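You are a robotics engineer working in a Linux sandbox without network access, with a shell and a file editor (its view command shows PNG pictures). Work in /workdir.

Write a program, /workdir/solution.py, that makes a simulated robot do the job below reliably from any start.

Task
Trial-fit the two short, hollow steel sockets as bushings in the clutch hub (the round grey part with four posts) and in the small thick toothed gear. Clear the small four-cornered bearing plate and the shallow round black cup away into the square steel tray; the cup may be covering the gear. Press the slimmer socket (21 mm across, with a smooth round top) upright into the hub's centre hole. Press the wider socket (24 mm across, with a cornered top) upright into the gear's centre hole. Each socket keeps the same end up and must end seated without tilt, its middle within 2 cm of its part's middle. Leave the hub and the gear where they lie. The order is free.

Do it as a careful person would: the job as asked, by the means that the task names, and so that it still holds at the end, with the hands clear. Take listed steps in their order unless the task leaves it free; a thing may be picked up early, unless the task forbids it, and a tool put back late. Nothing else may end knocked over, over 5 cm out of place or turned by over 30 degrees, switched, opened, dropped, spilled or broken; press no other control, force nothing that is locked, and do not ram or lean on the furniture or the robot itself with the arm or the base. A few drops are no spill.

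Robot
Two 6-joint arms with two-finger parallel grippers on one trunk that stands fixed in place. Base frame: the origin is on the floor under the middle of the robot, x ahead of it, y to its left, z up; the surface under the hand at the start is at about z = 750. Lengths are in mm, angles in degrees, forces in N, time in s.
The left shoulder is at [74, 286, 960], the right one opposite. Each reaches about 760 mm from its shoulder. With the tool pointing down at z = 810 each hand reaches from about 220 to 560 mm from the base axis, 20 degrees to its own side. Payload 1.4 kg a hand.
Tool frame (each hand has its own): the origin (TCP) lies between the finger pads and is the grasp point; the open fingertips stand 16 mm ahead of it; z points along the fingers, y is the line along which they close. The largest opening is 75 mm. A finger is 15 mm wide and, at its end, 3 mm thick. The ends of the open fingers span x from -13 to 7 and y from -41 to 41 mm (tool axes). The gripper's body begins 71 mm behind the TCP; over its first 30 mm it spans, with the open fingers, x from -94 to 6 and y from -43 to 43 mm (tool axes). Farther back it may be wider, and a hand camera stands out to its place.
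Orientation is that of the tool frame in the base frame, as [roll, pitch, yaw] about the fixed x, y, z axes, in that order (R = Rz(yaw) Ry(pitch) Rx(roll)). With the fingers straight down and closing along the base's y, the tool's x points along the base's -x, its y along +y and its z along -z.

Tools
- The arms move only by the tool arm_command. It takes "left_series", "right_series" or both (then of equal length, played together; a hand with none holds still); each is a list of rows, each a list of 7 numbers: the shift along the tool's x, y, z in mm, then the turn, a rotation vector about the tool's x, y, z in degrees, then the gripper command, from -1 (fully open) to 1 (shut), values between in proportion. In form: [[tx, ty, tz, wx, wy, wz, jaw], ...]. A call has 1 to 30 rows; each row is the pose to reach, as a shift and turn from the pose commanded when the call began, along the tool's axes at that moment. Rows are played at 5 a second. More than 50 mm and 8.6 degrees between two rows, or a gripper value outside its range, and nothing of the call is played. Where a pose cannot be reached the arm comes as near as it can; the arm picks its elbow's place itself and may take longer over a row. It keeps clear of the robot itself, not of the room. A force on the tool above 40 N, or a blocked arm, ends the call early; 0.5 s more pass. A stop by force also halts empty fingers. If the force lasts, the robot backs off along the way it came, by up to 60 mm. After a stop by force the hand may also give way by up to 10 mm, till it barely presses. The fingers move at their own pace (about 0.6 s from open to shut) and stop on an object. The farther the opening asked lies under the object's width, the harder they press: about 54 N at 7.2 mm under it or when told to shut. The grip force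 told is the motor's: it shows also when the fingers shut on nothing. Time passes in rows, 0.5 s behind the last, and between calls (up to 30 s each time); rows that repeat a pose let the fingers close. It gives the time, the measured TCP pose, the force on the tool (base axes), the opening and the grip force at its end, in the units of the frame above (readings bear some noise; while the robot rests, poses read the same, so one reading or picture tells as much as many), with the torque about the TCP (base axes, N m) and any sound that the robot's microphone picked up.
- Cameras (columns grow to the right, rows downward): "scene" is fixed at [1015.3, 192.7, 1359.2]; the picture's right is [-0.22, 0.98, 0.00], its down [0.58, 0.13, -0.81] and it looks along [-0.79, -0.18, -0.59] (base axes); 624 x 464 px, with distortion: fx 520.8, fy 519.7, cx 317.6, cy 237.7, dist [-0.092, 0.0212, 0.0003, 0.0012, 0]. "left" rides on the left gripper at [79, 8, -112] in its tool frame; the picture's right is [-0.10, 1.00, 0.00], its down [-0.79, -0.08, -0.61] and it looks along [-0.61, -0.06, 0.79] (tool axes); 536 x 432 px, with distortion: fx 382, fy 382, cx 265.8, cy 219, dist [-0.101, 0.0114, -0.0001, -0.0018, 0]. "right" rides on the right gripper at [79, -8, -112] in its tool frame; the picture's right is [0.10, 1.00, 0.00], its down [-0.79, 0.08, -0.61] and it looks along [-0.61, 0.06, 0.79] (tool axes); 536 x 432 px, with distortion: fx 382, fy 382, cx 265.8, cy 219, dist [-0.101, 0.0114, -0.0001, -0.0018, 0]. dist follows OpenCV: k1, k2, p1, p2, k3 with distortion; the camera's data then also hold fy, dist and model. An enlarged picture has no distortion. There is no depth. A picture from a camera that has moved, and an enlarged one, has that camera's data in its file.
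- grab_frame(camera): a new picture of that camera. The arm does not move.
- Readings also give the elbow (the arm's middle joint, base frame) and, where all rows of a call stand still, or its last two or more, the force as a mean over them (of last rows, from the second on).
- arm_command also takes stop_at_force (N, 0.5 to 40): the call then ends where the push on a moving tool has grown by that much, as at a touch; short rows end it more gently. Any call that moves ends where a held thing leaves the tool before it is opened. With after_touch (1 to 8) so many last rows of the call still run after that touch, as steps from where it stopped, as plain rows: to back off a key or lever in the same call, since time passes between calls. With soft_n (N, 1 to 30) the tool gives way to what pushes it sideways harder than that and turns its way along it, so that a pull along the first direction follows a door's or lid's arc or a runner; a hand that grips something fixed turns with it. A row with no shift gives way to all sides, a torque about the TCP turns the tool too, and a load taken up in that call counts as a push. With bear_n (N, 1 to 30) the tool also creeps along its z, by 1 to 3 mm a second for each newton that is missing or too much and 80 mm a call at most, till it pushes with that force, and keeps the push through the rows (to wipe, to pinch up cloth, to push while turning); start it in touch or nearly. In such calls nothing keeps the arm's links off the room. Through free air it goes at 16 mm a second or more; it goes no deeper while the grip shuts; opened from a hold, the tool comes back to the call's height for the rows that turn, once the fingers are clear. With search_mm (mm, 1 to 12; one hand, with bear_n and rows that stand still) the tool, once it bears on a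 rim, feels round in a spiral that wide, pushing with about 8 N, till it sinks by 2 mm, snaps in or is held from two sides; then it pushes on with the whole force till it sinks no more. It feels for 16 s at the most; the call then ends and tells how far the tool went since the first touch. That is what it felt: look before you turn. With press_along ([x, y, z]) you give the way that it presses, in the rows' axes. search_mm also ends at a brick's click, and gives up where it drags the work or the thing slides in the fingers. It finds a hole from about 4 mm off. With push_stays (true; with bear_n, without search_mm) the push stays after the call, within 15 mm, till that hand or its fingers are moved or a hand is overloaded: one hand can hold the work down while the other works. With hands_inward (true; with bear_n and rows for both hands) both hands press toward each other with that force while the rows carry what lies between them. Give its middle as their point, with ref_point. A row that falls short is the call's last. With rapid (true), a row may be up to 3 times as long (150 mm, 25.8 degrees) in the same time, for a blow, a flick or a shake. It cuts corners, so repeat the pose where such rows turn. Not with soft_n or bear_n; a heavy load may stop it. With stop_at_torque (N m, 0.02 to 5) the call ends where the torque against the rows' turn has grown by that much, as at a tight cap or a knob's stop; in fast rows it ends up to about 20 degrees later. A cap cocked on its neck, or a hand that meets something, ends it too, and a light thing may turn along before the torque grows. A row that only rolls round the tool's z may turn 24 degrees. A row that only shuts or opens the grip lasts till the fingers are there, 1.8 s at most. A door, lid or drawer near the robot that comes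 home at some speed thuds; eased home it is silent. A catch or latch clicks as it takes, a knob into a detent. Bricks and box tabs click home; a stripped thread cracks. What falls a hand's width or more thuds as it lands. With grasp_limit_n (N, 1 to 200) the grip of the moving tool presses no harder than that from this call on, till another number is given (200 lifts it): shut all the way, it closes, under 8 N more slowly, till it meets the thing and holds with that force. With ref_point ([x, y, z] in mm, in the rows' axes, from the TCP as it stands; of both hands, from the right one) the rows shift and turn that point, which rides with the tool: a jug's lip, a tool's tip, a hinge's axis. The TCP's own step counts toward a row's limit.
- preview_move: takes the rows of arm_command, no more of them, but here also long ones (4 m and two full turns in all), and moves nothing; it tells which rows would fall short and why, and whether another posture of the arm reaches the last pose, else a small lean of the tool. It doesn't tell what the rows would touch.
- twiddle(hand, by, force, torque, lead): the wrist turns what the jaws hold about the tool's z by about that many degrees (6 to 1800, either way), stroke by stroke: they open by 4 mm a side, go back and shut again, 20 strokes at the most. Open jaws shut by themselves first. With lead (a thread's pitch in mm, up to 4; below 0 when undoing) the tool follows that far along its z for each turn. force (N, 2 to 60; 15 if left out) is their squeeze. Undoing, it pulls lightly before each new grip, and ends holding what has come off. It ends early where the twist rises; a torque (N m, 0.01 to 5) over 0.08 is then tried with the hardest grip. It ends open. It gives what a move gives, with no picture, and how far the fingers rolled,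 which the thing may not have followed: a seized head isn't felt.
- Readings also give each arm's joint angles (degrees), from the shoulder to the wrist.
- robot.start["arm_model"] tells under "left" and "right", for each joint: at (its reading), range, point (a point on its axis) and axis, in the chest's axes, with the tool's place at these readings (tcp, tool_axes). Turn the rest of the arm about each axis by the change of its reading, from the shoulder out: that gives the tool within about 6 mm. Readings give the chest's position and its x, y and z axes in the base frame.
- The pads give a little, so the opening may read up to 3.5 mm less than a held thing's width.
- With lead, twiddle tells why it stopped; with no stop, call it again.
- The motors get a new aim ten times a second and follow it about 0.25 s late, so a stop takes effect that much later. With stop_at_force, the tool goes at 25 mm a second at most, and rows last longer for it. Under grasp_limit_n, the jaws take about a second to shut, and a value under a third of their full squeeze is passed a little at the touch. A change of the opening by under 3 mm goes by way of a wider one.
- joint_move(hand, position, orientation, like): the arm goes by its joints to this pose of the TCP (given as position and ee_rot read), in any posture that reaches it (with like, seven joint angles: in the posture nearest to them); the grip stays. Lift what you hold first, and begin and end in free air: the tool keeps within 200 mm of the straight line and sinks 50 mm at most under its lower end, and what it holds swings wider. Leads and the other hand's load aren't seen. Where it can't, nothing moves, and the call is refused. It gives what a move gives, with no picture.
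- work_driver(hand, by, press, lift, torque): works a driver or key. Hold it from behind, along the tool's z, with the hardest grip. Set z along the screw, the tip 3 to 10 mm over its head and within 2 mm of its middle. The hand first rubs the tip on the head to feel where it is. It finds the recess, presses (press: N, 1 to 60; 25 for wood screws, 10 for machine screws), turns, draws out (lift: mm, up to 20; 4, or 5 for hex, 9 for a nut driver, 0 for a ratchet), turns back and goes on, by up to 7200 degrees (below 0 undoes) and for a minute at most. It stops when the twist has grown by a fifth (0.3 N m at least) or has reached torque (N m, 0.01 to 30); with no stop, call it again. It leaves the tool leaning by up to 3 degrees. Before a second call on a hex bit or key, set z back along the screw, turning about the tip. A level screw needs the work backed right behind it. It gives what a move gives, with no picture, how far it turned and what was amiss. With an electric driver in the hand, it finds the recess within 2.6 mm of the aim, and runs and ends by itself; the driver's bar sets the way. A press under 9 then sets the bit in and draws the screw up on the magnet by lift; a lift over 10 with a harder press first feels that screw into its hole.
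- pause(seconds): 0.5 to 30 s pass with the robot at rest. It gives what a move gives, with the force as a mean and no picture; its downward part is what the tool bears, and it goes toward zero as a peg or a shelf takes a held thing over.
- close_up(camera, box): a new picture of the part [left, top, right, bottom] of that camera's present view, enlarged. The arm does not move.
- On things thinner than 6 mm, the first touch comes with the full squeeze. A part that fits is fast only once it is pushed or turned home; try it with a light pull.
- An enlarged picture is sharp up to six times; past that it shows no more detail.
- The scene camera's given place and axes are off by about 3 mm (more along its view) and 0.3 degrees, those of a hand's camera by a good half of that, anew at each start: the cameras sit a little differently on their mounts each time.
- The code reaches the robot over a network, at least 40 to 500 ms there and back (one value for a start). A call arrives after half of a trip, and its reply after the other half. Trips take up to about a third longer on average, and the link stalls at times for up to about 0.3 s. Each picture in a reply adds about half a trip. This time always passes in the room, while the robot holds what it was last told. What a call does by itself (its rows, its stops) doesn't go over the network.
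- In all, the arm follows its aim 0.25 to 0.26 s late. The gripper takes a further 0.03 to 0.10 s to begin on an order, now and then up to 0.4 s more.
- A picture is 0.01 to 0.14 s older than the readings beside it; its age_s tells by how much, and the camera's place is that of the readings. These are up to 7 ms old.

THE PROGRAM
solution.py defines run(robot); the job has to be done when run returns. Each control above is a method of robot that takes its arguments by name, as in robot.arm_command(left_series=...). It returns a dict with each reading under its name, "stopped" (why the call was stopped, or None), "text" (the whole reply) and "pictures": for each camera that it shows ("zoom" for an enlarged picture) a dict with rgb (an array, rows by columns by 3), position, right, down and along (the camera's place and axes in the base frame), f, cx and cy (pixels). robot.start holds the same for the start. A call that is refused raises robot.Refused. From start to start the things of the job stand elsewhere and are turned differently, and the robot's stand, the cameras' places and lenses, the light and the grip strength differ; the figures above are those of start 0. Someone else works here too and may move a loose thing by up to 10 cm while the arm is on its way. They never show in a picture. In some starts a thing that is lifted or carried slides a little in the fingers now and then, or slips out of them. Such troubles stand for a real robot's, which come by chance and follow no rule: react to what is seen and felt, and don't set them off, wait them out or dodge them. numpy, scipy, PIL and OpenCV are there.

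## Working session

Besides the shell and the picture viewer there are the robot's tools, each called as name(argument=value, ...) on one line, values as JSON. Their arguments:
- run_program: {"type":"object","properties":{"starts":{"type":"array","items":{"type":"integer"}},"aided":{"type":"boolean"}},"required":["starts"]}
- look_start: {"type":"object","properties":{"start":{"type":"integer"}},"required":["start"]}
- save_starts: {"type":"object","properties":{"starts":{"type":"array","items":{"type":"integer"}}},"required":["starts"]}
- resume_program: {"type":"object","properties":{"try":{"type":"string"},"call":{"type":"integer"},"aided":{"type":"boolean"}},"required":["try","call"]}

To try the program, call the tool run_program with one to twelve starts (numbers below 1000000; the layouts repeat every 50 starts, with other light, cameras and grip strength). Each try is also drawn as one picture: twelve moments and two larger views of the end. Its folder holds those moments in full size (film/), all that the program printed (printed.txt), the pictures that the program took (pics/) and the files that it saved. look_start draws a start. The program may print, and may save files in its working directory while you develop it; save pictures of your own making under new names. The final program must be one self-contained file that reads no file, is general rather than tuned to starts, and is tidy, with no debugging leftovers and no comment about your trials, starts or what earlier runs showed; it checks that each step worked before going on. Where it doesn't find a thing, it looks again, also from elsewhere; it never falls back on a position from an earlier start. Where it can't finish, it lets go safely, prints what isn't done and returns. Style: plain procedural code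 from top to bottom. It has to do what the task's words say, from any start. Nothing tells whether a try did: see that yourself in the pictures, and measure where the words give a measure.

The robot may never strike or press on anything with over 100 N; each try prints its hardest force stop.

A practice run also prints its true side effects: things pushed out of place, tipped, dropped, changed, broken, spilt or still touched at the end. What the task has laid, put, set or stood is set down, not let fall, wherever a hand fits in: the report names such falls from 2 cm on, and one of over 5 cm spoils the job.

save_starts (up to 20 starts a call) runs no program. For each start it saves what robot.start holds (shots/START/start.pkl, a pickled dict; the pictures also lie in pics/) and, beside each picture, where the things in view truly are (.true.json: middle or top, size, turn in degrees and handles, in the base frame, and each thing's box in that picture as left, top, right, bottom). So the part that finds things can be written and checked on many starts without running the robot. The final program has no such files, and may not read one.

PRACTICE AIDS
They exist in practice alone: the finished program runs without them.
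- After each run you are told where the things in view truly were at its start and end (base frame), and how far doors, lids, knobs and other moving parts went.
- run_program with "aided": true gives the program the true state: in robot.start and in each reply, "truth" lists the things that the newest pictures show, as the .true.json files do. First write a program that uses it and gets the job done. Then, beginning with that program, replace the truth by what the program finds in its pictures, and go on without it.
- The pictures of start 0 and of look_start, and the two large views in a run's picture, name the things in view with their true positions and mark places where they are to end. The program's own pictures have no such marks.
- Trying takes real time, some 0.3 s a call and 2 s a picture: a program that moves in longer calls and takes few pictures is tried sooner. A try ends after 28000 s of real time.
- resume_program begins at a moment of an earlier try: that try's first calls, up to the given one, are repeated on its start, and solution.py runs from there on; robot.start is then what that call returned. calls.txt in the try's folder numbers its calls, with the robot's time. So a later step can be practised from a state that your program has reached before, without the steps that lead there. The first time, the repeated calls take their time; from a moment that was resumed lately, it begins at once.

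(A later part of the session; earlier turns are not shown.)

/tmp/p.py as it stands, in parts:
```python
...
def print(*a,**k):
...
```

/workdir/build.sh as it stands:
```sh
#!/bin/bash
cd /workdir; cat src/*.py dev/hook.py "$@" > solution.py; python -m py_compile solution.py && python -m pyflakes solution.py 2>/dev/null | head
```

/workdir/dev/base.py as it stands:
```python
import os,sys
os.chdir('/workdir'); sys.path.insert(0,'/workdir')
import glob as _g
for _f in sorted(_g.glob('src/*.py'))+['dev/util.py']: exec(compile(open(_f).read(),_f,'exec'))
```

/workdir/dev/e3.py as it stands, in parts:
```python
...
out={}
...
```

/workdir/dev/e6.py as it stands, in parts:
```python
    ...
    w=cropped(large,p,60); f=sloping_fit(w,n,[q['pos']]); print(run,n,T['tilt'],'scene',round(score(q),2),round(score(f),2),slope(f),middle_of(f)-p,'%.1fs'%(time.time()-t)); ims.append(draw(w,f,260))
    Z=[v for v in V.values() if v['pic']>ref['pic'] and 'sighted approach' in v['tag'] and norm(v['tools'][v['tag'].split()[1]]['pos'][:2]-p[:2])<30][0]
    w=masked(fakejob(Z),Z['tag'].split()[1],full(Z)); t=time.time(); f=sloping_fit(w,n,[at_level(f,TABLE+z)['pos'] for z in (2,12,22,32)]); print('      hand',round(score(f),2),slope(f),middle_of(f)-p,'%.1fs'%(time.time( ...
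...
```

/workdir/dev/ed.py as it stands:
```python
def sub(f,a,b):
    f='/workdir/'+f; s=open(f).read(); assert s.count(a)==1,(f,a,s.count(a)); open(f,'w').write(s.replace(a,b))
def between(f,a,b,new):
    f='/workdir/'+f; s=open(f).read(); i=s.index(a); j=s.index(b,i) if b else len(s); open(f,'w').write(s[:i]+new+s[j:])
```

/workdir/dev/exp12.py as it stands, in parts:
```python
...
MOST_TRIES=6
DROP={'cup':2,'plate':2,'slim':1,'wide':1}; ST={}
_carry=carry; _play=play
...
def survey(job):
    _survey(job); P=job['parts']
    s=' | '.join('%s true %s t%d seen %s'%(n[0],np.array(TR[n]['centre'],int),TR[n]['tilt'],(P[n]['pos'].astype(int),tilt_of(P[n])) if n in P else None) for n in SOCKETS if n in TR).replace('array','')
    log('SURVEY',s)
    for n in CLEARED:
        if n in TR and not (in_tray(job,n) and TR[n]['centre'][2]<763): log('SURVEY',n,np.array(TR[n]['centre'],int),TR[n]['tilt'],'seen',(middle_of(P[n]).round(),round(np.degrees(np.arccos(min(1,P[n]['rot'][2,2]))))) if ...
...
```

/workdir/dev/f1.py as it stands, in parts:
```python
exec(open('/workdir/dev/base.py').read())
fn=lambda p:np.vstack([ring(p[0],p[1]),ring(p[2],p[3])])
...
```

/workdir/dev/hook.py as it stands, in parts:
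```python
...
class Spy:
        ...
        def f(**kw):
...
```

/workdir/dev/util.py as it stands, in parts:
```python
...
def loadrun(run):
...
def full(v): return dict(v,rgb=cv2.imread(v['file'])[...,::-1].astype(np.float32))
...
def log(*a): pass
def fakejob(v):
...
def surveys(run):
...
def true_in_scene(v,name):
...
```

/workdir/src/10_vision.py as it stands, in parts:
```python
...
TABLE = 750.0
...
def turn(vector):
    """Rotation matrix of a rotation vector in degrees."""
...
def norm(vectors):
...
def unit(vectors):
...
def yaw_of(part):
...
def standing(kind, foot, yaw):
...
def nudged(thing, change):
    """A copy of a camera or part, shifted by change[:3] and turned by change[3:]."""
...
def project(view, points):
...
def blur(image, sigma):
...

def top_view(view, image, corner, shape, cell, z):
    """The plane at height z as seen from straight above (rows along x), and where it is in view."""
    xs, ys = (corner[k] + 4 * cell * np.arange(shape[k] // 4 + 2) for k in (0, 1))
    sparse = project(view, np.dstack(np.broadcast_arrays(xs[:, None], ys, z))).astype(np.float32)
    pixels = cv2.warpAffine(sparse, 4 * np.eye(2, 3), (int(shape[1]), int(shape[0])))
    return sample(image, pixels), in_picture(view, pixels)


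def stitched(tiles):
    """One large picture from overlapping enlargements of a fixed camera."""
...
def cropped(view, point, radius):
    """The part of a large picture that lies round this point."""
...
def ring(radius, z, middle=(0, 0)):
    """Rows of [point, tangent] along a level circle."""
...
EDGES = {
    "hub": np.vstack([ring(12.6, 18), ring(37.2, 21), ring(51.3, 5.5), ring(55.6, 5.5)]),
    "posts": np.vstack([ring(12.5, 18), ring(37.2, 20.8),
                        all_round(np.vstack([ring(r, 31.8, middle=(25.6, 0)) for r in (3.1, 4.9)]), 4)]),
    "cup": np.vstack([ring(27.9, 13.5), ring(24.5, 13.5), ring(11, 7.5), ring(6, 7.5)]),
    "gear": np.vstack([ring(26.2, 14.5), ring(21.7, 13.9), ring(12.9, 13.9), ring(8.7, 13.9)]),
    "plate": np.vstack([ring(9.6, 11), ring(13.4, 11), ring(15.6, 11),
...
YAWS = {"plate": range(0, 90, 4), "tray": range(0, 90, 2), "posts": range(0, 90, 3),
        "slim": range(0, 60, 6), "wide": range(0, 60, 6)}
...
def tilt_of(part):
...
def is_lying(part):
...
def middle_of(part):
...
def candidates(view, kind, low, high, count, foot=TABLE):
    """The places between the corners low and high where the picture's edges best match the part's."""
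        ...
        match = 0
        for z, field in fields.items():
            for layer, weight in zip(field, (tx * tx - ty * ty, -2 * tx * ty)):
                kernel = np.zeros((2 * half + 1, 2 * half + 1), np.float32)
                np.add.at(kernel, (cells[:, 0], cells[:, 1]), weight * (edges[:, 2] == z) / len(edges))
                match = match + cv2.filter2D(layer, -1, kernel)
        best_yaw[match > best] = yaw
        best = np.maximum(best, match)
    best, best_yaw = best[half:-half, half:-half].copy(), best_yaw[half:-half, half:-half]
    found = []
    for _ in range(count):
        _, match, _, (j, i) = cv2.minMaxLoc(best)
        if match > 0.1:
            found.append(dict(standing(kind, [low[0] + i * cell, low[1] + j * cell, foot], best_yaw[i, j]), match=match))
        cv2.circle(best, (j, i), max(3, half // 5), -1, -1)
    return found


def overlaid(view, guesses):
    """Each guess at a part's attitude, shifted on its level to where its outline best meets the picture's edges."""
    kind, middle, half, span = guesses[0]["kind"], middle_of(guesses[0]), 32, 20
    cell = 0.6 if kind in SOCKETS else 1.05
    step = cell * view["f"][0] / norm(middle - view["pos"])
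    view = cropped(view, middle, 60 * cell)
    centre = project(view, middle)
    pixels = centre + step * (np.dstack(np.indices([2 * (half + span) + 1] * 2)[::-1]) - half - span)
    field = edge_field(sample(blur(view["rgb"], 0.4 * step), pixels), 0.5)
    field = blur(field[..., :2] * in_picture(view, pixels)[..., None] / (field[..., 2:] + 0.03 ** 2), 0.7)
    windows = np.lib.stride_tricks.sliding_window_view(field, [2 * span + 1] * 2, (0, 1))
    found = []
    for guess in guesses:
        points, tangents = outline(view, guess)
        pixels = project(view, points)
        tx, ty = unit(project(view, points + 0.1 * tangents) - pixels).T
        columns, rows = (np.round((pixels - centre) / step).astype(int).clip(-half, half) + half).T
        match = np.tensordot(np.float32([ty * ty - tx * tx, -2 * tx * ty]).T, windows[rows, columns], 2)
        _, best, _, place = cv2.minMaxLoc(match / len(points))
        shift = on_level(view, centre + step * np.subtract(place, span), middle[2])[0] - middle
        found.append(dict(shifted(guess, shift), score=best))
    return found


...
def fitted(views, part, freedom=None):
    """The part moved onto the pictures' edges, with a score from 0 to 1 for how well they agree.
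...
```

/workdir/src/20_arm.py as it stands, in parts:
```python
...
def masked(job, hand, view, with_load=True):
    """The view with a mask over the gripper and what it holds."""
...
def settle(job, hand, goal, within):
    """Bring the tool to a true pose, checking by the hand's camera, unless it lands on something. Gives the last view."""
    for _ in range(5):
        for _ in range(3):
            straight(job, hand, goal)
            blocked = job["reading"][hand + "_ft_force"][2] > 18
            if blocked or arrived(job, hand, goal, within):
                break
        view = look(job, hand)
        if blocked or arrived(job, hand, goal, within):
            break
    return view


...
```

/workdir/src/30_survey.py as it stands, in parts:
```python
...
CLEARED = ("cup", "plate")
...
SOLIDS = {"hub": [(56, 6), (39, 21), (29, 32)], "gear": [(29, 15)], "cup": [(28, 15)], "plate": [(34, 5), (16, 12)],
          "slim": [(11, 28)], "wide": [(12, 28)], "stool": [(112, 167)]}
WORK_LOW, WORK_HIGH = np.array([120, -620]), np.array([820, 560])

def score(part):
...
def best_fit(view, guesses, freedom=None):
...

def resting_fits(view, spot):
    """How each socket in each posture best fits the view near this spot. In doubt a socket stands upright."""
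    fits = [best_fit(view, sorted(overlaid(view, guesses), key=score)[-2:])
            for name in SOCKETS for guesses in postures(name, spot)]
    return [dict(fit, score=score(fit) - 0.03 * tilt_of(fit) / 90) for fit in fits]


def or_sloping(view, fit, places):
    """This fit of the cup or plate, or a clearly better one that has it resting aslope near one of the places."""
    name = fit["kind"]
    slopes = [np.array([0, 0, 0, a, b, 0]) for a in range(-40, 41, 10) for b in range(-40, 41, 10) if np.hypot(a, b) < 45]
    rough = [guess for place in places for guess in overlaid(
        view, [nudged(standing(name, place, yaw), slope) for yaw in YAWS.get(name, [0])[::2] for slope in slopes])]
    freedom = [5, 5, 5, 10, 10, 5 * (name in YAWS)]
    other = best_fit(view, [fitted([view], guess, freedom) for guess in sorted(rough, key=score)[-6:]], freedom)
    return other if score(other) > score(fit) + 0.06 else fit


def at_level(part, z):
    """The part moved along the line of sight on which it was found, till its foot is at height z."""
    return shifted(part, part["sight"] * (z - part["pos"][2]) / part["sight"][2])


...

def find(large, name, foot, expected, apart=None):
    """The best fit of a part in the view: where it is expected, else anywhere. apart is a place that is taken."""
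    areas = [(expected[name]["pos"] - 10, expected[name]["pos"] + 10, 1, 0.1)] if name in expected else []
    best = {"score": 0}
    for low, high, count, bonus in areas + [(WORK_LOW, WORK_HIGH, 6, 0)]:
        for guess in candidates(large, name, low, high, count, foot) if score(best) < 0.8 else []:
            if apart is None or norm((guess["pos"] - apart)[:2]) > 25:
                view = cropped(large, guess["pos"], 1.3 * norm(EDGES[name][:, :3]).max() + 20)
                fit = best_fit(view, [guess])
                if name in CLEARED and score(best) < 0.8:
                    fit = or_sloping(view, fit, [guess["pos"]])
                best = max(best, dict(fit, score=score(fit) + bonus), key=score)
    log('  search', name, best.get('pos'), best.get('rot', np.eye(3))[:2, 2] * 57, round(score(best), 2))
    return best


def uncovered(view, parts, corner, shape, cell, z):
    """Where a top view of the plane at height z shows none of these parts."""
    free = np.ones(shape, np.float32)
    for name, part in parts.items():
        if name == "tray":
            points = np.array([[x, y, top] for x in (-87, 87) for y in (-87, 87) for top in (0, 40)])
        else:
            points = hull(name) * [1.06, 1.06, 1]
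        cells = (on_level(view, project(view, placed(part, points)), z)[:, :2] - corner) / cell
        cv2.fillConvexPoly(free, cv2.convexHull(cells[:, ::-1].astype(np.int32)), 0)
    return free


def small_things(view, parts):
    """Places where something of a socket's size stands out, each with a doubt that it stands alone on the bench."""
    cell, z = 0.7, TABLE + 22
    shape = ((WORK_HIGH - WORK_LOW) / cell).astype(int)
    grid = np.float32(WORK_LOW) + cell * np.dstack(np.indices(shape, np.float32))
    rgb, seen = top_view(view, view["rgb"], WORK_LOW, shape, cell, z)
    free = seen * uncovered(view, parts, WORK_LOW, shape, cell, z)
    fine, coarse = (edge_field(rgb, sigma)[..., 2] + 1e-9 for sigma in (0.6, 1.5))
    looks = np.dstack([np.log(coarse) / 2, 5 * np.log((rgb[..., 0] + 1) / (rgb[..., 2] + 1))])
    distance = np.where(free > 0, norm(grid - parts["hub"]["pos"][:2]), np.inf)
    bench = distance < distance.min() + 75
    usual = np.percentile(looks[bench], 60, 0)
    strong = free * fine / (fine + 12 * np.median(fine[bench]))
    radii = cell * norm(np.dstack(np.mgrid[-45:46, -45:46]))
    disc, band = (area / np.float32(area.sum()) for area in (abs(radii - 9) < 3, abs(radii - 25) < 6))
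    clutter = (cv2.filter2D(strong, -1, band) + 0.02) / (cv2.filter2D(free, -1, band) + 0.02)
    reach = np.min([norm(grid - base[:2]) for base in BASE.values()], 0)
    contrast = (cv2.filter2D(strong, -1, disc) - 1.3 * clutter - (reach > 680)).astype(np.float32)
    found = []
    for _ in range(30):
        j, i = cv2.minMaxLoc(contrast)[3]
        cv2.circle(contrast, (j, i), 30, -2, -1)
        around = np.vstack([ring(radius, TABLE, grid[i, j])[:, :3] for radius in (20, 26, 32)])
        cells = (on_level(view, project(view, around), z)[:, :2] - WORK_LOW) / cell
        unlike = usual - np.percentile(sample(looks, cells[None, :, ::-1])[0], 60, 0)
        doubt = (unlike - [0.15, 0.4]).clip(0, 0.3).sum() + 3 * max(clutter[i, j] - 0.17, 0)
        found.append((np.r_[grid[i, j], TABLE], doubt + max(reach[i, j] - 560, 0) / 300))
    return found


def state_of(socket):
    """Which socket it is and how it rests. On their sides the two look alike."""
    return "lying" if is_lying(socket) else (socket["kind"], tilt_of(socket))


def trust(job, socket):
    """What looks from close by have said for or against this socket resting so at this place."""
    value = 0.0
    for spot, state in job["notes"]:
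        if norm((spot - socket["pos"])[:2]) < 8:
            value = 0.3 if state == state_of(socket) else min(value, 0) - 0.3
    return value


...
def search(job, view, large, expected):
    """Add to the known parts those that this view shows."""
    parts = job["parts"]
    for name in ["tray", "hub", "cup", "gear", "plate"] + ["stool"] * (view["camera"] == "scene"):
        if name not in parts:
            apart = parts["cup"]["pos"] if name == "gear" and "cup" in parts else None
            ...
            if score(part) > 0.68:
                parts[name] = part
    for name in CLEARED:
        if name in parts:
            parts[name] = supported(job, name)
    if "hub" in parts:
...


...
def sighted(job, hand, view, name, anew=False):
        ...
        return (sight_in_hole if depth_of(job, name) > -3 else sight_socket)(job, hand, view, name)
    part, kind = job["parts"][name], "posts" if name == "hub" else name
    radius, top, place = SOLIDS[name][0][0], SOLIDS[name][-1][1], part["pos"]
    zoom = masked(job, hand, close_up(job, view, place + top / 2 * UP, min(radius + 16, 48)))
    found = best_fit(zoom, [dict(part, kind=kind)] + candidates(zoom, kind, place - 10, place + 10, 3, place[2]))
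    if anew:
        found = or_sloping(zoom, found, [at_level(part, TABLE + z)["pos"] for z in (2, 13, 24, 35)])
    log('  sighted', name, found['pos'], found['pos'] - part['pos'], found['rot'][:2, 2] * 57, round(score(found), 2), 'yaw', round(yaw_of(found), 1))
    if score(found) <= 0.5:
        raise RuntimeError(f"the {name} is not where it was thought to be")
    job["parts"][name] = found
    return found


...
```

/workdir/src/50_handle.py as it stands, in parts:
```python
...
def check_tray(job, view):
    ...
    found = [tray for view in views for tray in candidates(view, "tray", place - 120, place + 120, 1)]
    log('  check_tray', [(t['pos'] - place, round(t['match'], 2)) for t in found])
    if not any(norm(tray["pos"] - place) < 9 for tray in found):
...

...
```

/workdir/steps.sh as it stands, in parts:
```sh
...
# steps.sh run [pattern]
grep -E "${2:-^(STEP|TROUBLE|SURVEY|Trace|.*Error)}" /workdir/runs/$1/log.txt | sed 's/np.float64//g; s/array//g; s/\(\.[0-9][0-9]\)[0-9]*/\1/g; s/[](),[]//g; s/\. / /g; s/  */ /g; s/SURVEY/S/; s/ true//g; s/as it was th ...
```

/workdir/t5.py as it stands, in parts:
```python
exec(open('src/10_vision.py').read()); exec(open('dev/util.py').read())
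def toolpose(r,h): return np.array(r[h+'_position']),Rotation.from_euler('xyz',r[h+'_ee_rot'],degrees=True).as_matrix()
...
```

View /workdir/v/t.png

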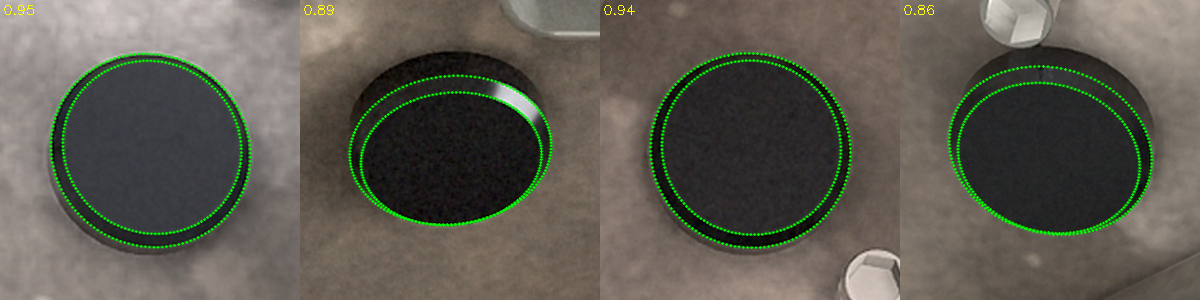

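```bash
cd /workdir && cat > /tmp/e.py <<'E'
exec(open('/workdir/dev/ed.py').read())
V='src/10_vision.py'; S='src/30_survey.py'
sub(V,'''    "gear": np.vstack([ring(26.2''','''    "upturned cup": np.vstack([ring(24.9, 15.1), ring(27.9, 11.9)]),
    "gear": np.vstack([ring(26.2''')
sub(V,'''def top_view(''','''def peaks(image, count, apart):
    """The image's highest values that lie this far apart, each with its row and column."""
    image, found = np.array(image, np.float32), []
    for _ in range(count):
        _, value, _, place = cv2.minMaxLoc(image)
        cv2.circle(image, place, apart, -9, -1)
        found.append((value, place[::-1]))
    return found


def top_view(''')
between(V,'''    best, best_yaw = best[half:-half''','''

def overlaid''','''    inner = np.s_[half:-half, half:-half]
    return [standing(kind, [low[0] + i * cell, low[1] + j * cell, foot], best_yaw[inner][i, j])
            for match, (i, j) in peaks(best[inner], count, max(3, half // 5)) if match > 0.1]
''')
sub('src/50_handle.py',"[(t['pos'] - place, round(t['match'], 2)) for t in found]","[t['pos'] - place for t in found]")
sub(S,'''    contrast = (cv2.filter2D(strong, -1, disc) - 1.3 * clutter - (reach > 680)).astype(np.float32)
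    found = []
    for _ in range(30):
        j, i = cv2.minMaxLoc(contrast)[3]
        cv2.circle(contrast, (j, i), 30, -2, -1)
''','''    found = []
    for _, (i, j) in peaks(cv2.filter2D(strong, -1, disc) - 1.3 * clutter - (reach > 680), 30, 30):
''')
between(S,'def or_sloping','def at_level','''def sloping_fit(view, kind, place):
    """The best fit of the cup or plate resting aslope near this place, with its face towards the camera."""
    slopes = [np.array([0, 0, 0, a, b, 0]) for a in range(-60, 61, 10) for b in range(-60, 61, 10)
              if np.hypot(a, b) < STEEPEST[kind] and unit(view["pos"] - place) @ turn([a, b, 0])[:, 2] > 0.45]
    rough = overlaid(view, [nudged(standing(kind, place, yaw), slope)
                            for yaw in YAWS.get(kind, [0])[::2] for slope in [np.zeros(6)] + slopes])
    return loose_fit(view, sorted(rough, key=score)[-4:])


''')
sub(S,'''def resting_fits(''','''def loose_fit(view, guesses):
    """The best fit when height and slope may change too."""
    freedom = [5, 5, 5, 10, 10, 5 * (guesses[0]["kind"] in YAWS)]
    return best_fit(view, [fitted([view], guess, freedom) for guess in guesses], freedom)


def resting_fits(''')
sub(S,'''WORK_LOW, WORK_HIGH =''','''STEEPEST = {"cup": 65, "upturned cup": 65, "plate": 35}
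WORK_LOW, WORK_HIGH =''')
between(S,'def find(','def uncovered','''def dark_places(view):
    """Places where something of the cup's size is much darker than what lies around it."""
    cell, z = 3.0, TABLE + 20
    grey, seen = top_view(view, view["rgb"].mean(2), WORK_LOW, ((WORK_HIGH - WORK_LOW) / cell).astype(int), cell, z)
    large, small = (cv2.getStructuringElement(cv2.MORPH_ELLIPSE, (size, size)) for size in (25, 9))
    darkness = cv2.morphologyEx(blur(np.log(grey + 12), 1), cv2.MORPH_BLACKHAT, large) * seen
    blobs = blur(cv2.morphologyEx(darkness, cv2.MORPH_OPEN, small), 3)
    return [np.r_[WORK_LOW + cell * np.array(place), z - 7] for _, place in peaks(blobs, 3, 15)]


def find(large, name, expected):
    """Fits of a part in the view, till one is convincing: where it was last, level anywhere, and then aslope."""
    kinds, foot = ([name, "upturned cup"], TABLE + 8) if name == "cup" else ([name], TABLE)
    size, fits, places = 1.3 * norm(EDGES[name][:, :3]).max() + 25, [{"score": 0}], []
    areas = [(expected[name]["pos"] - 10, expected[name]["pos"] + 10, 1, 0.1 * (name == "gear"))] if name in expected else []
    for low, high, count, credit in areas + [(WORK_LOW, WORK_HIGH, 6, 0)]:
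        for guess in candidates(large, name, low, high, count, foot) if max(map(score, fits)) < 0.8 else []:
            fit = best_fit(cropped(large, guess["pos"], size), [guess])
            fits.append(dict(fit, score=score(fit) + credit))
    if name in CLEARED:
        sure = max(map(score, fits)) >= 0.8
        places = [fit["pos"] for fit in sorted(fits[1:], key=score, reverse=True)[:1 if sure else 3]]
        for place in places + (dark_places(large) if name == "cup" and not sure else []):
            fits += [sloping_fit(cropped(large, place, size), kind, place) for kind in kinds]
    return fits[1:]


''')
E
python /tmp/e.py; cat > dev/f2.py <<'E'
exec(open('/workdir/dev/base.py').read())
slope=lambda f:int(np.degrees(np.arccos(min(1,f['rot'][2,2]))))
from multiprocessing import Pool
cv2.setNumThreads(1)
def one(run):
    S,V=surveys(run); seen=set(); out=[]
    ref=[v for v in V.values() if len(v['parts'])>3][0]
    for k,s in enumerate(S):
        if len(s)<16: continue
        T=s[-1]['truth']; large=None
        for n in ('cup','plate'):
            key=(n,tuple(np.array(T[n]['centre'])//4),T[n]['tilt']//4)
            if key in seen or (T[n]['tilt']==0 and k==0): continue
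            seen.add(key)
            if large is None: large=stitched([full(v) for v in s])
            p=true_in_scene(dict(ref,truth=dict(ref['truth'],x=T[n])),'x'); t=time.time()
            F=find(large,n,{}); t=time.time()-t
            miss=lambda f:norm(np.cross(middle_of(f)-p,unit(p-large['pos'])))
            d=lambda f:'%s%d %.2f'%(f['kind'][0],slope(f),score(f))
            where=lambda f:next((m for m in T if norm(np.subtract(T[m]['centre'],f['pos'])[:2])<30),'?')
            R=sorted([f for f in F if miss(f)<10],key=score)[::-1]; W=sorted([f for f in F if miss(f)>=10],key=score)[::-1]
            out.append('%s %d %s t%d: '%(run,k,n,T[n]['tilt'])+', '.join(dict.fromkeys(d(f) for f in R))+' | '+', '.join(d(f)+where(f) for f in W[:2])+' %.1fs'%t)
    return '\n'.join(out)
with Pool(2) as P:
    for r in P.imap(one,[os.path.basename(r) for r in sorted(glob.glob('runs/03[34]_*'))]): print(r,flush=True)
E
OMP_NUM_THREADS=1 OPENBLAS_NUM_THREADS=1 python dev/f2.py
```

```text
033_start1 1 cup t0: c0 0.95, u6 0.95, c0 0.71, c0 0.68 | c0 0.68gear, c0 0.53plate 1.0s
033_start1 1 plate t0: p4 0.96, p0 0.95, p0 0.44, p0 0.43 | p0 0.58hub, p0 0.42gear 5.7s
033_start13 1 cup t0: u1 0.94, c0 0.93, c0 0.79 | c0 0.71gear, c0 0.65gear 0.9s
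033_start13 1 plate t0: p2 0.98, p0 0.97 | p0 0.50hub, p0 0.48gear 5.9s
033_start16 1 cup t0: u13 0.92, c0 0.91, c15 0.91, c0 0.82, c0 0.70 | c0 0.72gear, c0 0.72gear 1.0s
033_start16 1 plate t0: p1 0.98, p0 0.97, p0 0.43 | p0 0.50hub, p0 0.44hub 5.8s
033_start20 1 cup t24: u23 0.92, c22 0.91, c0 0.89, c0 0.79 | c0 0.54plate, c0 0.51plate 1.1s
033_start20 1 plate t0: p0 0.96, p2 0.95, p0 0.53 | p0 0.58hub, p0 0.46hub 5.8s
033_start20 9 cup t22: u24 0.89, c19 0.88, c0 0.85, c0 0.59 | c0 0.54plate, c0 0.51plate 1.0s
033_start26 1 cup t18: u16 0.90, c18 0.89, c0 0.83, c0 0.65 | c0 0.56gear, c0 0.52plate 1.0s
033_start26 1 plate t0: p1 0.98, p0 0.97, p0 0.47, p0 0.41 | p0 0.66hub, p0 0.42gear 5.6s
033_start39 1 cup t0: u11 0.99, c2 0.95, c0 0.95, c0 0.77, c0 0.76, c0 0.75 | c0 0.72gear, c0 0.61gear 1.2s
033_start39 1 plate t0: p0 0.96, p2 0.95, p0 0.43 | p0 0.48hub, p0 0.48gear 5.6s
033_start4 1 cup t0: u17 0.94, c1 0.93, c0 0.93, c0 0.69, c0 0.61 | c0 0.69gear, c0 0.67gear 1.1s
033_start4 1 plate t0: p0 0.96, p3 0.95, p0 0.44, p0 0.40 | p0 0.52hub, p0 0.43hub 5.8s
033_start4 2 cup t0: c0 0.90, u51 0.90, c0 0.77, c0 0.60 | c0 0.69gear, c0 0.68gear 0.9s
033_start9 1 cup t0: u12 0.94, c0 0.94, c4 0.93, c0 0.72, c0 0.62 | c0 0.61gear, c0 0.51hub 1.2s
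033_start9 1 plate t0: p0 0.98, p0 0.97, p0 0.39, p0 0.38, p0 0.36 | p0 0.64hub, p0 0.39hub 5.6s
034_start11 1 cup t7: c0 0.89, c6 0.89, u28 0.89, c0 0.75, c0 0.72 | c0 0.72gear, c0 0.71gear 1.0s
034_start11 1 plate t0: p0 0.98, p0 0.97, p0 0.49, p0 0.45 | p0 0.53hub, p0 0.48hub 4.9s
034_start11 2 cup t57: u55 0.90, c55 0.85 | u43 0.96slim, u43 0.96slim 2.5s
034_start11 4 cup t56: u54 0.91, c54 0.85 | u10 0.97?, u48 0.97? 2.6s
034_start11 5 plate t0: p1 0.98, p0 0.97, p0 0.51, p0 0.45 | p0 0.54hub, p0 0.44hub 5.6s
034_start11 6 plate t0: p2 0.98, p0 0.97, p0 0.48, p0 0.46 | p0 0.54hub, p0 0.44hub 5.4s
034_start11 7 plate t0: p0 0.95, p0 0.52, p0 0.39 | p0 0.53hub, p0 0.48hub 6.5s
034_start14 1 cup t0: u1 0.98, c0 0.95, c0 0.84, c0 0.76 | c0 0.74gear, c0 0.72gear 0.9s
034_start14 1 plate t0: p0 0.94, p2 0.93, p0 0.47, p0 0.45 | p0 0.44hub, p0 0.44hub 4.8s
034_start14 2 cup t180: u0 0.94, c0 0.74, c1 0.73, c0 0.61 | c5 0.91gear, u51 0.86gear 2.6s
034_start14 8 plate t56:  | p40 0.58hub, p43 0.55hub 6.6s
034_start18 1 cup t147: u24 0.90, c14 0.68, c14 0.67, c0 0.67 | u55 0.79plate, u54 0.79plate 2.9s
034_start18 1 plate t0: p1 0.98, p0 0.97, p0 0.46, p0 0.43, p0 0.40 | p0 0.71hub, p0 0.42hub 5.5s
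034_start18 6 plate t0: p1 0.98, p0 0.97, p0 0.44, p0 0.43 | p0 0.71hub, p0 0.42hub 6.8s
034_start2 1 cup t180: u0 0.94, c0 0.71, c1 0.69 | c5 0.91gear, c7 0.91gear 3.3s
034_start2 1 plate t0: p1 0.98, p0 0.97, p0 0.41, p0 0.40 | p0 0.51hub, p0 0.49hub 6.2s
034_start2 4 plate t0: p1 0.98, p0 0.97, p0 0.45, p0 0.42 | p0 0.51hub, p0 0.47hub 8.2s
034_start21 1 cup t45: u44 0.94, c46 0.93, u48 0.87, c0 0.64, c0 0.59 | u21 0.76gear, c18 0.74gear 4.6s
034_start21 1 plate t0: p0 0.98, p0 0.97, p0 0.41, p0 0.39 | p0 0.67hub, p0 0.41slim 5.7s
034_start21 2 cup t0: u19 0.96, c0 0.94, c1 0.94, c0 0.84, c0 0.70 | c0 0.62gear, c0 0.52plate 1.6s
034_start21 3 cup t0: u14 0.95, c0 0.92, c16 0.92, c0 0.87, c0 0.72, c0 0.65 | c0 0.62gear, c0 0.51plate 1.7s
034_start28 1 cup t0: u51 0.97, c1 0.93, c0 0.93, c0 0.84, c0 0.75, c0 0.72 | c0 0.54plate, c0 0.48plate 1.4s
034_start28 1 plate t0: p0 0.96, p3 0.94, p0 0.44, p0 0.43, p0 0.42 | p0 0.50hub, p0 0.40hub 8.2s
034_start28 2 cup t0: u16 0.96, c1 0.93, c0 0.93, c0 0.86, c0 0.79 | c0 0.72gear, c0 0.69gear 1.4s
034_start28 3 cup t0: u3 0.98, c0 0.97, c0 0.76, c0 0.74 | c0 0.69gear, c0 0.69gear 1.9s
034_start28 4 plate t0: p0 0.95, p2 0.94, p0 0.47, p0 0.43 | p0 0.51hub, p0 0.45gear 8.0s
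034_start3 1 cup t180: u1 0.99, u23 0.98, c0 0.75, c7 0.75, c28 0.68 | c8 0.90?, c8 0.90? 4.5s
034_start3 1 plate t0: p1 0.98, p0 0.96, p0 0.48, p0 0.44, p0 0.42 | p0 0.58hub, p0 0.44gear 8.7s
034_start3 5 plate t0: p2 0.98, p0 0.96, p0 0.44, p0 0.41 | p0 0.57hub, p0 0.42gear 7.5s
034_start3 6 plate t0: p2 0.98, p0 0.96, p0 0.50, p0 0.41 | p0 0.57hub, p0 0.43hub 7.6s
034_start3 10 plate t0: p1 0.98, p0 0.97, p0 0.43 | p0 0.57hub, p0 0.43hub 7.6s
034_start7 1 cup t60: u59 0.87, c59 0.84, c0 0.65 | u32 0.84gear, u32 0.84gear 3.9s
034_start7 1 plate t0: p0 0.96, p3 0.94, p0 0.44, p0 0.41, p0 0.39 | p0 0.53hub, p0 0.43hub 8.3s
034_start7 2 cup t51: u48 0.92, c51 0.92, c0 0.73 | u53 0.92gear, u53 0.91gear 3.8s
034_start7 3 cup t0: c0 0.90, c0 0.89, u44 0.88, c0 0.79 | c0 0.72gear, c0 0.66gear 1.6s
034_start7 4 plate t0: p0 0.96, p3 0.94, p0 0.51 | p0 0.54hub, p0 0.50gear 8.1s
034_start7 8 plate t0: p0 0.96, p3 0.94, p0 0.45 | p0 0.53hub, p0 0.49gear 7.5s
```

```bash
cd /workdir && cat > /tmp/e.py <<'E'
exec(open('/workdir/dev/ed.py').read())
V='src/10_vision.py'; S='src/30_survey.py'
between(S,'def loose_fit','def resting_fits','')
between(S,'def sloping_fit','def at_level','''def sloping_fits(view, name, place):
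    """Fits of the cup or plate resting aslope near this place, a face towards the camera. Each has to convince more."""
    freedom, fits = [5, 5, 5, 10, 10, 5 * (name in YAWS)], []
    slopes = [np.array([0, 0, 0, a, b, 0]) for a in range(-60, 61, 10) for b in range(-60, 61, 10)
              if a == b == 0 or np.hypot(a, b) < STEEPEST[name] and unit(view["pos"] - place) @ turn([a, b, 0])[:, 2] > 0.4]
    for kind, doubt in FACES[name].items():
        rough = overlaid(view, [nudged(standing(kind, place, yaw), slope) for yaw in YAWS.get(kind, [0])[::2] for slope in slopes])
        for guess in sorted(rough, key=score)[-4:]:
            fit = best_fit(view, [fitted([view], guess, freedom)], freedom)
            if abs(fit["pos"][2] - place[2]) < 20 and fit["rot"][:, 2] @ guess["rot"][:, 2] > 0.96:
                fits.append(dict(fit, score=score(fit) - doubt))
    return fits


''')
sub(S,'''STEEPEST = {"cup": 65, "upturned cup": 65, "plate": 35}''','''FACES = {"cup": {"cup": 0.06, "upturned cup": 0.16}, "plate": {"plate": 0.06}}
STEEPEST = {"cup": 65, "plate": 35}''')
between(S,'def find(','def uncovered','''def find(large, name, expected):
    """Fits of a part in the view, till one is convincing: where it was last, level anywhere, and then aslope."""
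    size, fits = 1.3 * norm(EDGES[name][:, :3]).max() + 25, []
    areas = [(expected[name]["pos"] - 10, expected[name]["pos"] + 10, 1, 0.1 * (name == "gear"))] if name in expected else []
    for low, high, count, credit in areas + [(WORK_LOW, WORK_HIGH, 6, 0)]:
        for guess in candidates(large, name, low, high, count, TABLE + 8 * (name == "cup")):
            fit = best_fit(cropped(large, guess["pos"], size), [guess])
            fits.append(dict(fit, score=score(fit) + credit))
            if score(fits[-1]) > 0.8:
                return fits
    if name in CLEARED:
        for place in [fit["pos"] for fit in sorted(fits, key=score)[-3:]] + dark_places(large) * (name == "cup"):
            fits += sloping_fits(cropped(large, place, size), name, place)
    return fits


''')
between(S,'''    for name in ["tray", "hub", "cup", "gear", "plate"] + ["stool"]''','''    for name in CLEARED:
        if name in parts:''','''    names = ["tray", "hub", "cup", "gear", "plate"] + ["stool"] * (view["camera"] == "scene")
    fits = [(score(fit), name, fit) for name in names if name not in parts for fit in find(large, name, expected)]
    for value, name, fit in sorted(fits, key=first, reverse=True):
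        taken = [other for other, part in parts.items() if norm((part["pos"] - fit["pos"])[:2]) < 25]
        if value > 0.68 and name not in parts and all("tray" in (name, other) for other in taken):
            parts[name] = fit
            log('  search', fit['kind'], fit['pos'], fit['rot'][:2, 2] * 57, round(value, 2))
''')
sub(S,'''    part, kind = job["parts"][name], "posts" if name == "hub" else name
    radius, top, place = SOLIDS[name][0][0], SOLIDS[name][-1][1], part["pos"]
''','''    part, radius, top = job["parts"][name], SOLIDS[name][0][0], SOLIDS[name][-1][1]
    kind, place = "posts" if name == "hub" else part["kind"], part["pos"]
''')
sub(S,'''    if anew:
        found = or_sloping(zoom, found, [at_level(part, TABLE + z)["pos"] for z in (2, 13, 24, 35)])
''','''    for z in (3, 15, 27) if anew else ():
        found = max([found, *sloping_fits(zoom, name, at_level(part, TABLE + z)["pos"])], key=score)
''')
E
python /tmp/e.py; sed -i 's/for n in (.cup.,.plate.):/for n in ["cup"]+["plate"]*(T["plate"]["tilt"]>0):/; s/for f in R))/for f in R[:3]))/' dev/f2.py;  OMP_NUM_THREADS=1 OPENBLAS_NUM_THREADS=1 python dev/f2.py | grep -v "t0: c0"
cat > dev/f3.py <<'E'
exec(open('/workdir/dev/base.py').read())
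slope=lambda f:int(np.degrees(np.arccos(min(1,f['rot'][2,2]))))
from multiprocessing import Pool
cv2.setNumThreads(1)
def one(run):
    V,_=loadrun(run); out=[]; seen=set()
    for Z in V.values():
        if 'sighted approach' not in Z['tag']: continue
        h=Z['tag'].split()[1]; P=Z['parts']
        N=[n for n in CLEARED if n in P and 'sight' in P[n] and norm(project(Z,middle_of(P[n]))-[268,216])<60]
        if not N: continue
        n=N[0]; part=P[n]; key=(n,tuple(part['pos'][:2]//8))
        if key in seen: continue
        seen.add(key)
        zoom=masked(fakejob(Z),h,full(Z)); place=part['pos']; t=time.time()
        f=best_fit(zoom,[part]+candidates(zoom,n,place-10,place+10,3,place[2]))
        F=[g for z in (3,15,27) for g in sloping_fits(zoom,n,at_level(part,TABLE+z)['pos'])]
        g=max(F,key=score,default=dict(f,score=0)); T=Z['truth'].get(n)
        out.append((run,n,T and T['tilt'],T and int(norm(np.subtract(T['centre'],place)[:2])),slope(f),round(score(f),2),g['kind'][0],slope(g),round(score(g),2),(g['pos']-f['pos']).round(1),round(time.time()-t,1)))
    return out
with Pool(2) as P: R=sum(P.map(one,[os.path.basename(r) for r in sorted(glob.glob('runs/03[034]_*')+glob.glob('runs/02[89]_*'))],1),[])
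pickle.dump(R,open('/tmp/f3.pkl','wb'))
for n in CLEARED:
    A=[r for r in R if r[1]==n]; print(n,len(A),np.percentile([r[8]-r[5] for r in A],[10,50,90]),np.mean([r[-1] for r in A]))
    for r in A:
        if r[8]>r[5] or r[2]: print(*r)
E
OMP_NUM_THREADS=1 OPENBLAS_NUM_THREADS=1 python dev/f3.py
```

```text
033_start20 1 cup t24: c0 0.89 |  0.9s
033_start20 9 cup t22: c0 0.85 |  0.8s
033_start26 1 cup t18: c0 0.83 |  0.8s
034_start11 1 cup t7: c0 0.89 |  0.8s
034_start11 2 cup t57: c55 0.79, c57 0.78 | c19 0.78gear, c19 0.77gear 4.6s
034_start11 4 cup t56: c54 0.79, c55 0.78 | c52 0.74gear, u57 0.74gear 4.2s
034_start14 2 cup t180: u0 0.78 | c12 0.77gear, c12 0.77gear 4.6s
034_start14 8 plate t56:  | p23 0.46hub, p23 0.46hub 10.2s
034_start18 1 cup t147: u34 0.73, c0 0.67 | u59 0.56plate, u59 0.55plate 4.6s
034_start2 1 cup t180: u0 0.78 | c15 0.76gear, c15 0.76gear 4.5s
034_start21 1 cup t45: c46 0.87 | c18 0.68gear, c19 0.68gear 4.2s
034_start3 1 cup t180: u1 0.83 | c14 0.72gear, c0 0.68gear 4.7s
034_start7 1 cup t60: c59 0.78 | c27 0.72gear, c27 0.72gear 4.6s
034_start7 2 cup t51: c51 0.86 | c22 0.77gear, c22 0.77gear 4.8s
cup 65 [-0.11 -0.08  0.25] 1.5384615384615385
033_start20 cup 24 4 0 0.49 c 23 0.83 [ 3.3 -3.1 -3.9] 1.4
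033_start26 cup 18 5 0 0.48 c 18 0.81 [-4.6  6.6  9. ] 1.5
034_start11 cup 7 1 0 0.62 c 6 0.82 [-0.6  3.9  3.5] 1.4
034_start11 cup 57 250 0 0.37 c 5 0.63 [  5.5  -6.7 -14.5] 1.3
034_start14 cup 180 167 0 0.38 c 7 0.74 [  5.8   6.6 -25.8] 1.5
034_start18 cup 147 210 44 0.1 c 5 0.62 [-43.5  -2.1  11.3] 1.1
034_start18 cup 147 221 13 0.19 c 21 0.42 [32.7  9.1  2.7] 1.6
034_start2 cup 180 151 0 0.38 u 37 0.72 [ 13.2 -12.6 -32.7] 1.6
034_start2 cup 180 155 39 0.57 c 40 0.68 [-4.4 -0.6  4.9] 1.6
034_start21 cup 45 7 46 0.85 c 44 0.87 [-0.5 -0.   0.5] 1.8
034_start3 cup 180 222 0 0.43 c 3 0.64 [  7.5 -10.2 -15.4] 1.4
034_start3 cup 180 71 37 0.29 u 31 0.7 [  1.5  -6.5 -18.4] 1.3
034_start7 cup 51 5 51 0.82 c 49 0.77 [ 0.1 -0.1 -0.9] 1.5
plate 39 [-0.06 -0.04 -0.02] 4.274358974358974
028_start15 plate 0 32 0 0.27 p 16 0.38 [38.   7.4 21.8] 4.3
028_start18 plate 5 4 0 0.67 p 5 0.68 [-3.2  0.9  2.5] 4.3
030_start35 plate None None 0 0.13 p 21 0.44 [25.7  0.  32.6] 5.2
```

```bash
cd /workdir && cat > /tmp/e.py <<'E'
exec(open('/workdir/dev/ed.py').read())
V='src/10_vision.py'; S='src/30_survey.py'
sub(S,'''            if score(fits[-1]) > 0.8:
                return fits
''','''        if any(score(fit) > 0.8 for fit in fits):
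            return fits
''')
sub(S,'''    for z in (3, 15, 27) if anew else ():
''','''    for z in (3, 15, 27) if anew and score(found) < 0.7 else ():
''')
sub(S,'''    log('  sighted', name, found['pos'], found['pos'] - part['pos'], found['rot'][:2, 2] * 57, round(score(found), 2), 'yaw', round(yaw_of(found), 1))
    if score(found) <= 0.5:
''','''    lookalike = best_fit(zoom, candidates(zoom, "gear", place - 25, place + 25, 2) if name == "cup" else [])
    log('  sighted', found['kind'], found['pos'], found['pos'] - part['pos'], found['rot'][:2, 2] * 57, round(score(found), 2), 'yaw', round(yaw_of(found), 1), round(score(lookalike), 2))
    if score(found) <= max(0.5, score(lookalike)):
''')
s=open('/workdir/dev/f3.py').read()
s=s.replace("if not N: continue","if N!=['cup']: continue").replace("round(time.time()-t,1)","round(score(best_fit(zoom,candidates(zoom,'gear',place-25,place+25,2))),2)").replace("for n in CLEARED:\n    A","for n in ['cup']:\n    A").replace("np.mean([r[-1] for r in A])","np.sort([r[5]-r[-1] for r in A if r[5]>0.65])[:8]")
open('/workdir/dev/f4.py','w').write(s)
E
python /tmp/e.py; OMP_NUM_THREADS=1 OPENBLAS_NUM_THREADS=1 python dev/f4.py; grep -n "slim" runs/034_start3/log.txt | grep STEP; awk '/^STEP/{p=($2=="slim")} p' runs/034_start3/log.txt | grep -n -B14 -A6 "EXTRA.*force" | cut -c1-170 | sed 's/  */ /g' | head -50
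```

```text
cup 65 [-0.11 -0.08  0.25] [0.29 0.3  0.3  0.31 0.34 0.34 0.35 0.35]
033_start20 cup 24 4 0 0.49 c 23 0.83 [ 3.3 -3.1 -3.9] 0.45
033_start26 cup 18 5 0 0.48 c 18 0.81 [-4.6  6.6  9. ] 0.44
034_start11 cup 7 1 0 0.62 c 6 0.82 [-0.6  3.9  3.5] 0.46
034_start11 cup 57 250 0 0.37 c 5 0.63 [  5.5  -6.7 -14.5] 0.91
034_start14 cup 180 167 0 0.38 c 7 0.74 [  5.8   6.6 -25.8] 0.97
034_start18 cup 147 210 44 0.1 c 5 0.62 [-43.5  -2.1  11.3] 0.46
034_start18 cup 147 221 13 0.19 c 21 0.42 [32.7  9.1  2.7] 0
034_start2 cup 180 151 0 0.38 u 37 0.72 [ 13.2 -12.6 -32.7] 0.45
034_start2 cup 180 155 39 0.57 c 40 0.68 [-4.4 -0.6  4.9] 0.35
034_start21 cup 45 7 46 0.85 c 44 0.87 [-0.5 -0.   0.5] 0.28
034_start3 cup 180 222 0 0.43 c 3 0.64 [  7.5 -10.2 -15.4] 0.89
034_start3 cup 180 71 37 0.29 u 31 0.7 [  1.5  -6.5 -18.4] 0.41
034_start7 cup 51 5 51 0.82 c 49 0.77 [ 0.1 -0.1 -0.9] 0.38
944:STEP slim
1042:STEP slim
1169:STEP slim
138- TRUE slim [452.0, -85.0, 763.0] -149.0 64 [745.0, 781.0]
139- #1376 t2923 r 6 [444.8, -81.1, 777.8] F [-4.0, 2.4, 15.6] gap 16.7 50.4 
140- TRUE slim [452.0, -83.0, 761.0] -155.0 76 [745.0, 777.0]
141- #1377 t2925 r 5 [445.3, -80.9, 775.6] F [0.4, 3.6, 16.3] gap 16.7 50.3 
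142- TRUE slim [453.0, -82.0, 760.0] -158.0 80 [745.0, 775.0]
143- look pic 1068 r 62 tool [455. -86.1 781.1] [106.6 -0.2 -1.3] shift [ 9.7 -5.2 5.5] [ 0. 3.4 -6.3]
144- #1379 t2927 r 5 [445.4, -82.0, 775.3] F [-4.7, 1.8, 17.8] gap 16.7 49.9 
145- TRUE slim [453.0, -83.0, 760.0] -157.0 80 [745.0, 775.0]
146- #1380 t2929 r 5 [446.0, -82.4, 775.1] F [-2.9, 4.0, 19.3] gap 16.7 50.0 
147- TRUE slim [453.0, -83.0, 760.0] -158.0 80 [745.0, 775.0]
148- look pic 1069 r 65 tool [455.8 -87. 780.9] [106.7 -0.3 -1.1] shift [ 9.8 -4.6 5.8] [ 0.1 3.4 -6.3]
149- #1382 t2933 r 12 [444.7, -84.5, 772.4] F [-3.1, 5.6, 24.5] gap 16.7 49.9 
150- TRUE slim [454.0, -84.0, 760.0] -158.0 81 [745.0, 775.0]
151- #1383 t2935 r 5 [447.1, -84.0, 774.9] F [-0.5, 5.4, 20.0] gap 16.7 50.1 
152: #1384 t2936 r 3 [443.8, -87.5, 765.2] F [-1.4, 0.3, 1.0] gap 31.9 0.1 EXTRA {'stopped': 'stopped in row 1 (right hand): the force on the tool passed its limit at
153- TRUE slim [455.0, -84.0, 759.0] -164.0 90 [745.0, 772.0]
154-TROUBLE the right arm was stopped: stopped in row 1 (right hand): the force on the tool passed its limit at 40 N (the readings are from after the stop); the commanded
155- #1385 t2939 r 13 [442.2, -88.9, 826.1] F [1.0, 0.3, -1.8] gap 27.9 0.0 EXTRA {'stops so far': '1, the hardest at 40 N'}
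156- TRUE slim [453.0, -86.0, 759.0] -163.0 90 [745.0, 772.0]
157- #1386 t2946 r 30 [256.9, -501.8, 1011.1] F [1.7, -1.2, 2.0] gap 74.4 0.1 EXTRA {'stops so far': '1, the hardest at 40 N'}
158- #1387 t2948 r 6 [133.8, -571.6, 1009.1] F [2.3, -5.3, 2.0] gap 74.4 0.2 EXTRA {'stops so far': '1, the hardest at 40 N'}
```

```bash
cd /workdir && sed -n 1042,1082p runs/034_start3/log.txt | cut -c1-170 | sed 's/  */ /g; s/np.float64//g'
```

```text
STEP slim
 plan slim ((10.909248011985818), ('right', (90.3), 6))
 #1349 t2883 r 26 [260.9, -105.6, 1008.4] F [-1.3, -2.2, -0.3] gap 75.0 0.0 
 look pic 1056 r 402 tool [ 269.7 -115.7 1011.6] [49.9 -1.4 -3.8] shift [ 8.8 -10.1 3.2] [ 3.2 1.7 -6. ]
 #1351 t2887 r 12 [396.0, 21.1, 830.9] F [-5.8, -5.7, -0.5] gap 75.0 0.0 
 look pic 1057 r 83 tool [406.5 14.2 831.7] [90.6 -2.6 2.3] shift [10.5 -6.9 0.8] [ 1.3 4.1 -6.1]
 plan slim ((10.786411441586894), ('right', (90.3), 0))
 #1353 t2890 r 9 [398.3, 19.3, 797.4] F [-0.3, -1.1, 1.4] gap 40.0 0.1 
 look pic 1058 r 66 tool [410.7 10.2 797.4] [90. -0.9 0.2] shift [12.4 -9.1 -0. ] [ 1.1 3.6 -6. ]
 #1355 t2893 r 5 [394.7, 20.7, 797.1] F [-3.1, -5.0, 0.7] gap 40.0 0.1 
 look pic 1059 r 55 tool [407.4 11.9 797.1] [90.4 0. 0.2] shift [12.7 -8.8 0. ] [ 1.3 3.6 -6. ]
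 zoom pic 1060 right
 sighted slim lying [406. 13. 750.] [-0.8 -0. 0. ] 0.54 yaw 91.3
 #1358 t2896 r 6 [393.3, 21.2, 788.5] F [-0.5, -0.3, 0.6] gap 40.0 0.1 
 look pic 1061 r 46 tool [406. 12. 788.8] [91.2 0.4 -0. ] shift [12.7 -9.2 0.3] [ 1.1 3.7 -6. ]
 #1360 t2899 r 7 [394.1, 21.1, 769.4] F [-0.4, 0.7, 2.3] gap 40.0 0.0 
 look pic 1062 r 32 tool [406.4 12.4 769.9] [91.5 0.4 -0.1] shift [12.3 -8.7 0.5] [ 1.1 3.9 -6.1]
 #1362 t2901 r 3 [394.3, 21.1, 767.7] F [-0.5, 0.5, 1.6] gap 19.5 49.6 
 TRUE slim [403.0, 18.0, 759.0] -179.0 91 [750.0, 769.0]
 look pic 1063 r None tool [406.6 12.4 768.2] [91.5 0.3 -0.1] shift [12.3 -8.7 0.5] [ 1.1 3.9 -6.1]
 #1364 t2904 r 7 [392.9, 19.3, 786.1] F [-0.3, -0.2, -2.3] gap 19.5 49.7 
 TRUE slim [401.0, 17.0, 776.0] -179.0 91 [767.0, 786.0]
 #1365 t2906 r 5 [393.8, 21.6, 792.0] F [-1.3, -0.4, -2.5] gap 16.7 50.0 
 TRUE slim [403.0, 18.0, 767.0] -161.0 60 [748.0, 785.0]
 look pic 1064 r 44 tool [406.2 12.8 791.7] [91.4 0. -0.1] shift [12.4 -8.8 -0.3] [ 1.1 3.7 -6.2]
 #1367 t2909 r 9 [415.7, -29.3, 793.4] F [4.3, 4.4, -1.3] gap 16.7 50.1 
 TRUE slim [423.0, -30.0, 769.0] -154.0 60 [751.0, 788.0]
 look pic 1065 r 32 tool [426.1 -35.5 793.1] [99.2 -0.1 1. ] shift [10.4 -6.2 -0.3] [-0.3 3.5 -6.5]
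 #1369 t2913 r 10 [443.5, -85.6, 791.8] F [3.6, 3.8, -0.9] gap 16.7 49.9 
 TRUE slim [450.0, -85.0, 768.0] -147.0 60 [750.0, 787.0]
 look pic 1066 r 70 tool [452.8 -91.3 792.9] [105.9 0.2 -0.1] shift [ 9.3 -5.7 1.1] [-0.3 3.4 -6.3]
 #1371 t2915 r 6 [443.9, -85.3, 786.1] F [2.5, 2.4, 5.6] gap 16.7 50.7 
 TRUE slim [451.0, -85.0, 764.0] -146.0 60 [746.0, 782.0]
 #1372 t2917 r 6 [444.2, -85.4, 785.3] F [2.3, 2.5, 8.8] gap 16.7 50.4 
 TRUE slim [451.0, -85.0, 764.0] -147.0 60 [746.0, 782.0]
 #1373 t2919 r 6 [444.3, -85.5, 784.0] F [-3.5, -0.8, 11.4] gap 16.7 49.6 
 TRUE slim [452.0, -85.0, 764.0] -147.0 61 [746.0, 782.0]
 look pic 1067 r 68 tool [454. -91. 788.2] [106.4 0.6 -1.1] shift [ 9.7 -5.5 4.2] [-0. 3.5 -6.3]
 #1375 t2922 r 6 [444.9, -84.5, 782.4] F [-3.5, -0.6, 13.9] gap 16.7 50.0 
 TRUE slim [452.0, -85.0, 763.0] -149.0 64 [745.0, 781.0]
 #1376 t2923 r 6 [444.8, -81.1, 777.8] F [-4.0, 2.4, 15.6] gap 16.7 50.4 
```

```bash
cd /workdir && cat > /tmp/e.py <<'E'
exec(open('/workdir/dev/ed.py').read())
V='src/10_vision.py'; S='src/30_survey.py'
sub('src/20_arm.py','[2] > 18','[2] > 13')
between(S,'def state_of','def trust','''def state_of(socket):
    """How a socket rests and, if upright, which one it is. Fallen over, the two look alike."""
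    return "lying" if is_lying(socket) else "on its head" if tilt_of(socket) else socket["kind"]


''')
s=open('/workdir/dev/exp12.py').read()
s=s.replace("DROP={'cup':2,'plate':2,'slim':1,'wide':1}","ORDER=('cup','plate'); DROP={'cup':2,'plate':2,'slim':0,'wide':0}").replace("    log('SURVEY',s)\n","")
open('/workdir/dev/exp13.py','w').write(s)
E
python /tmp/e.py; ./build.sh dev/exp13.py
```

```text
(no output)
```

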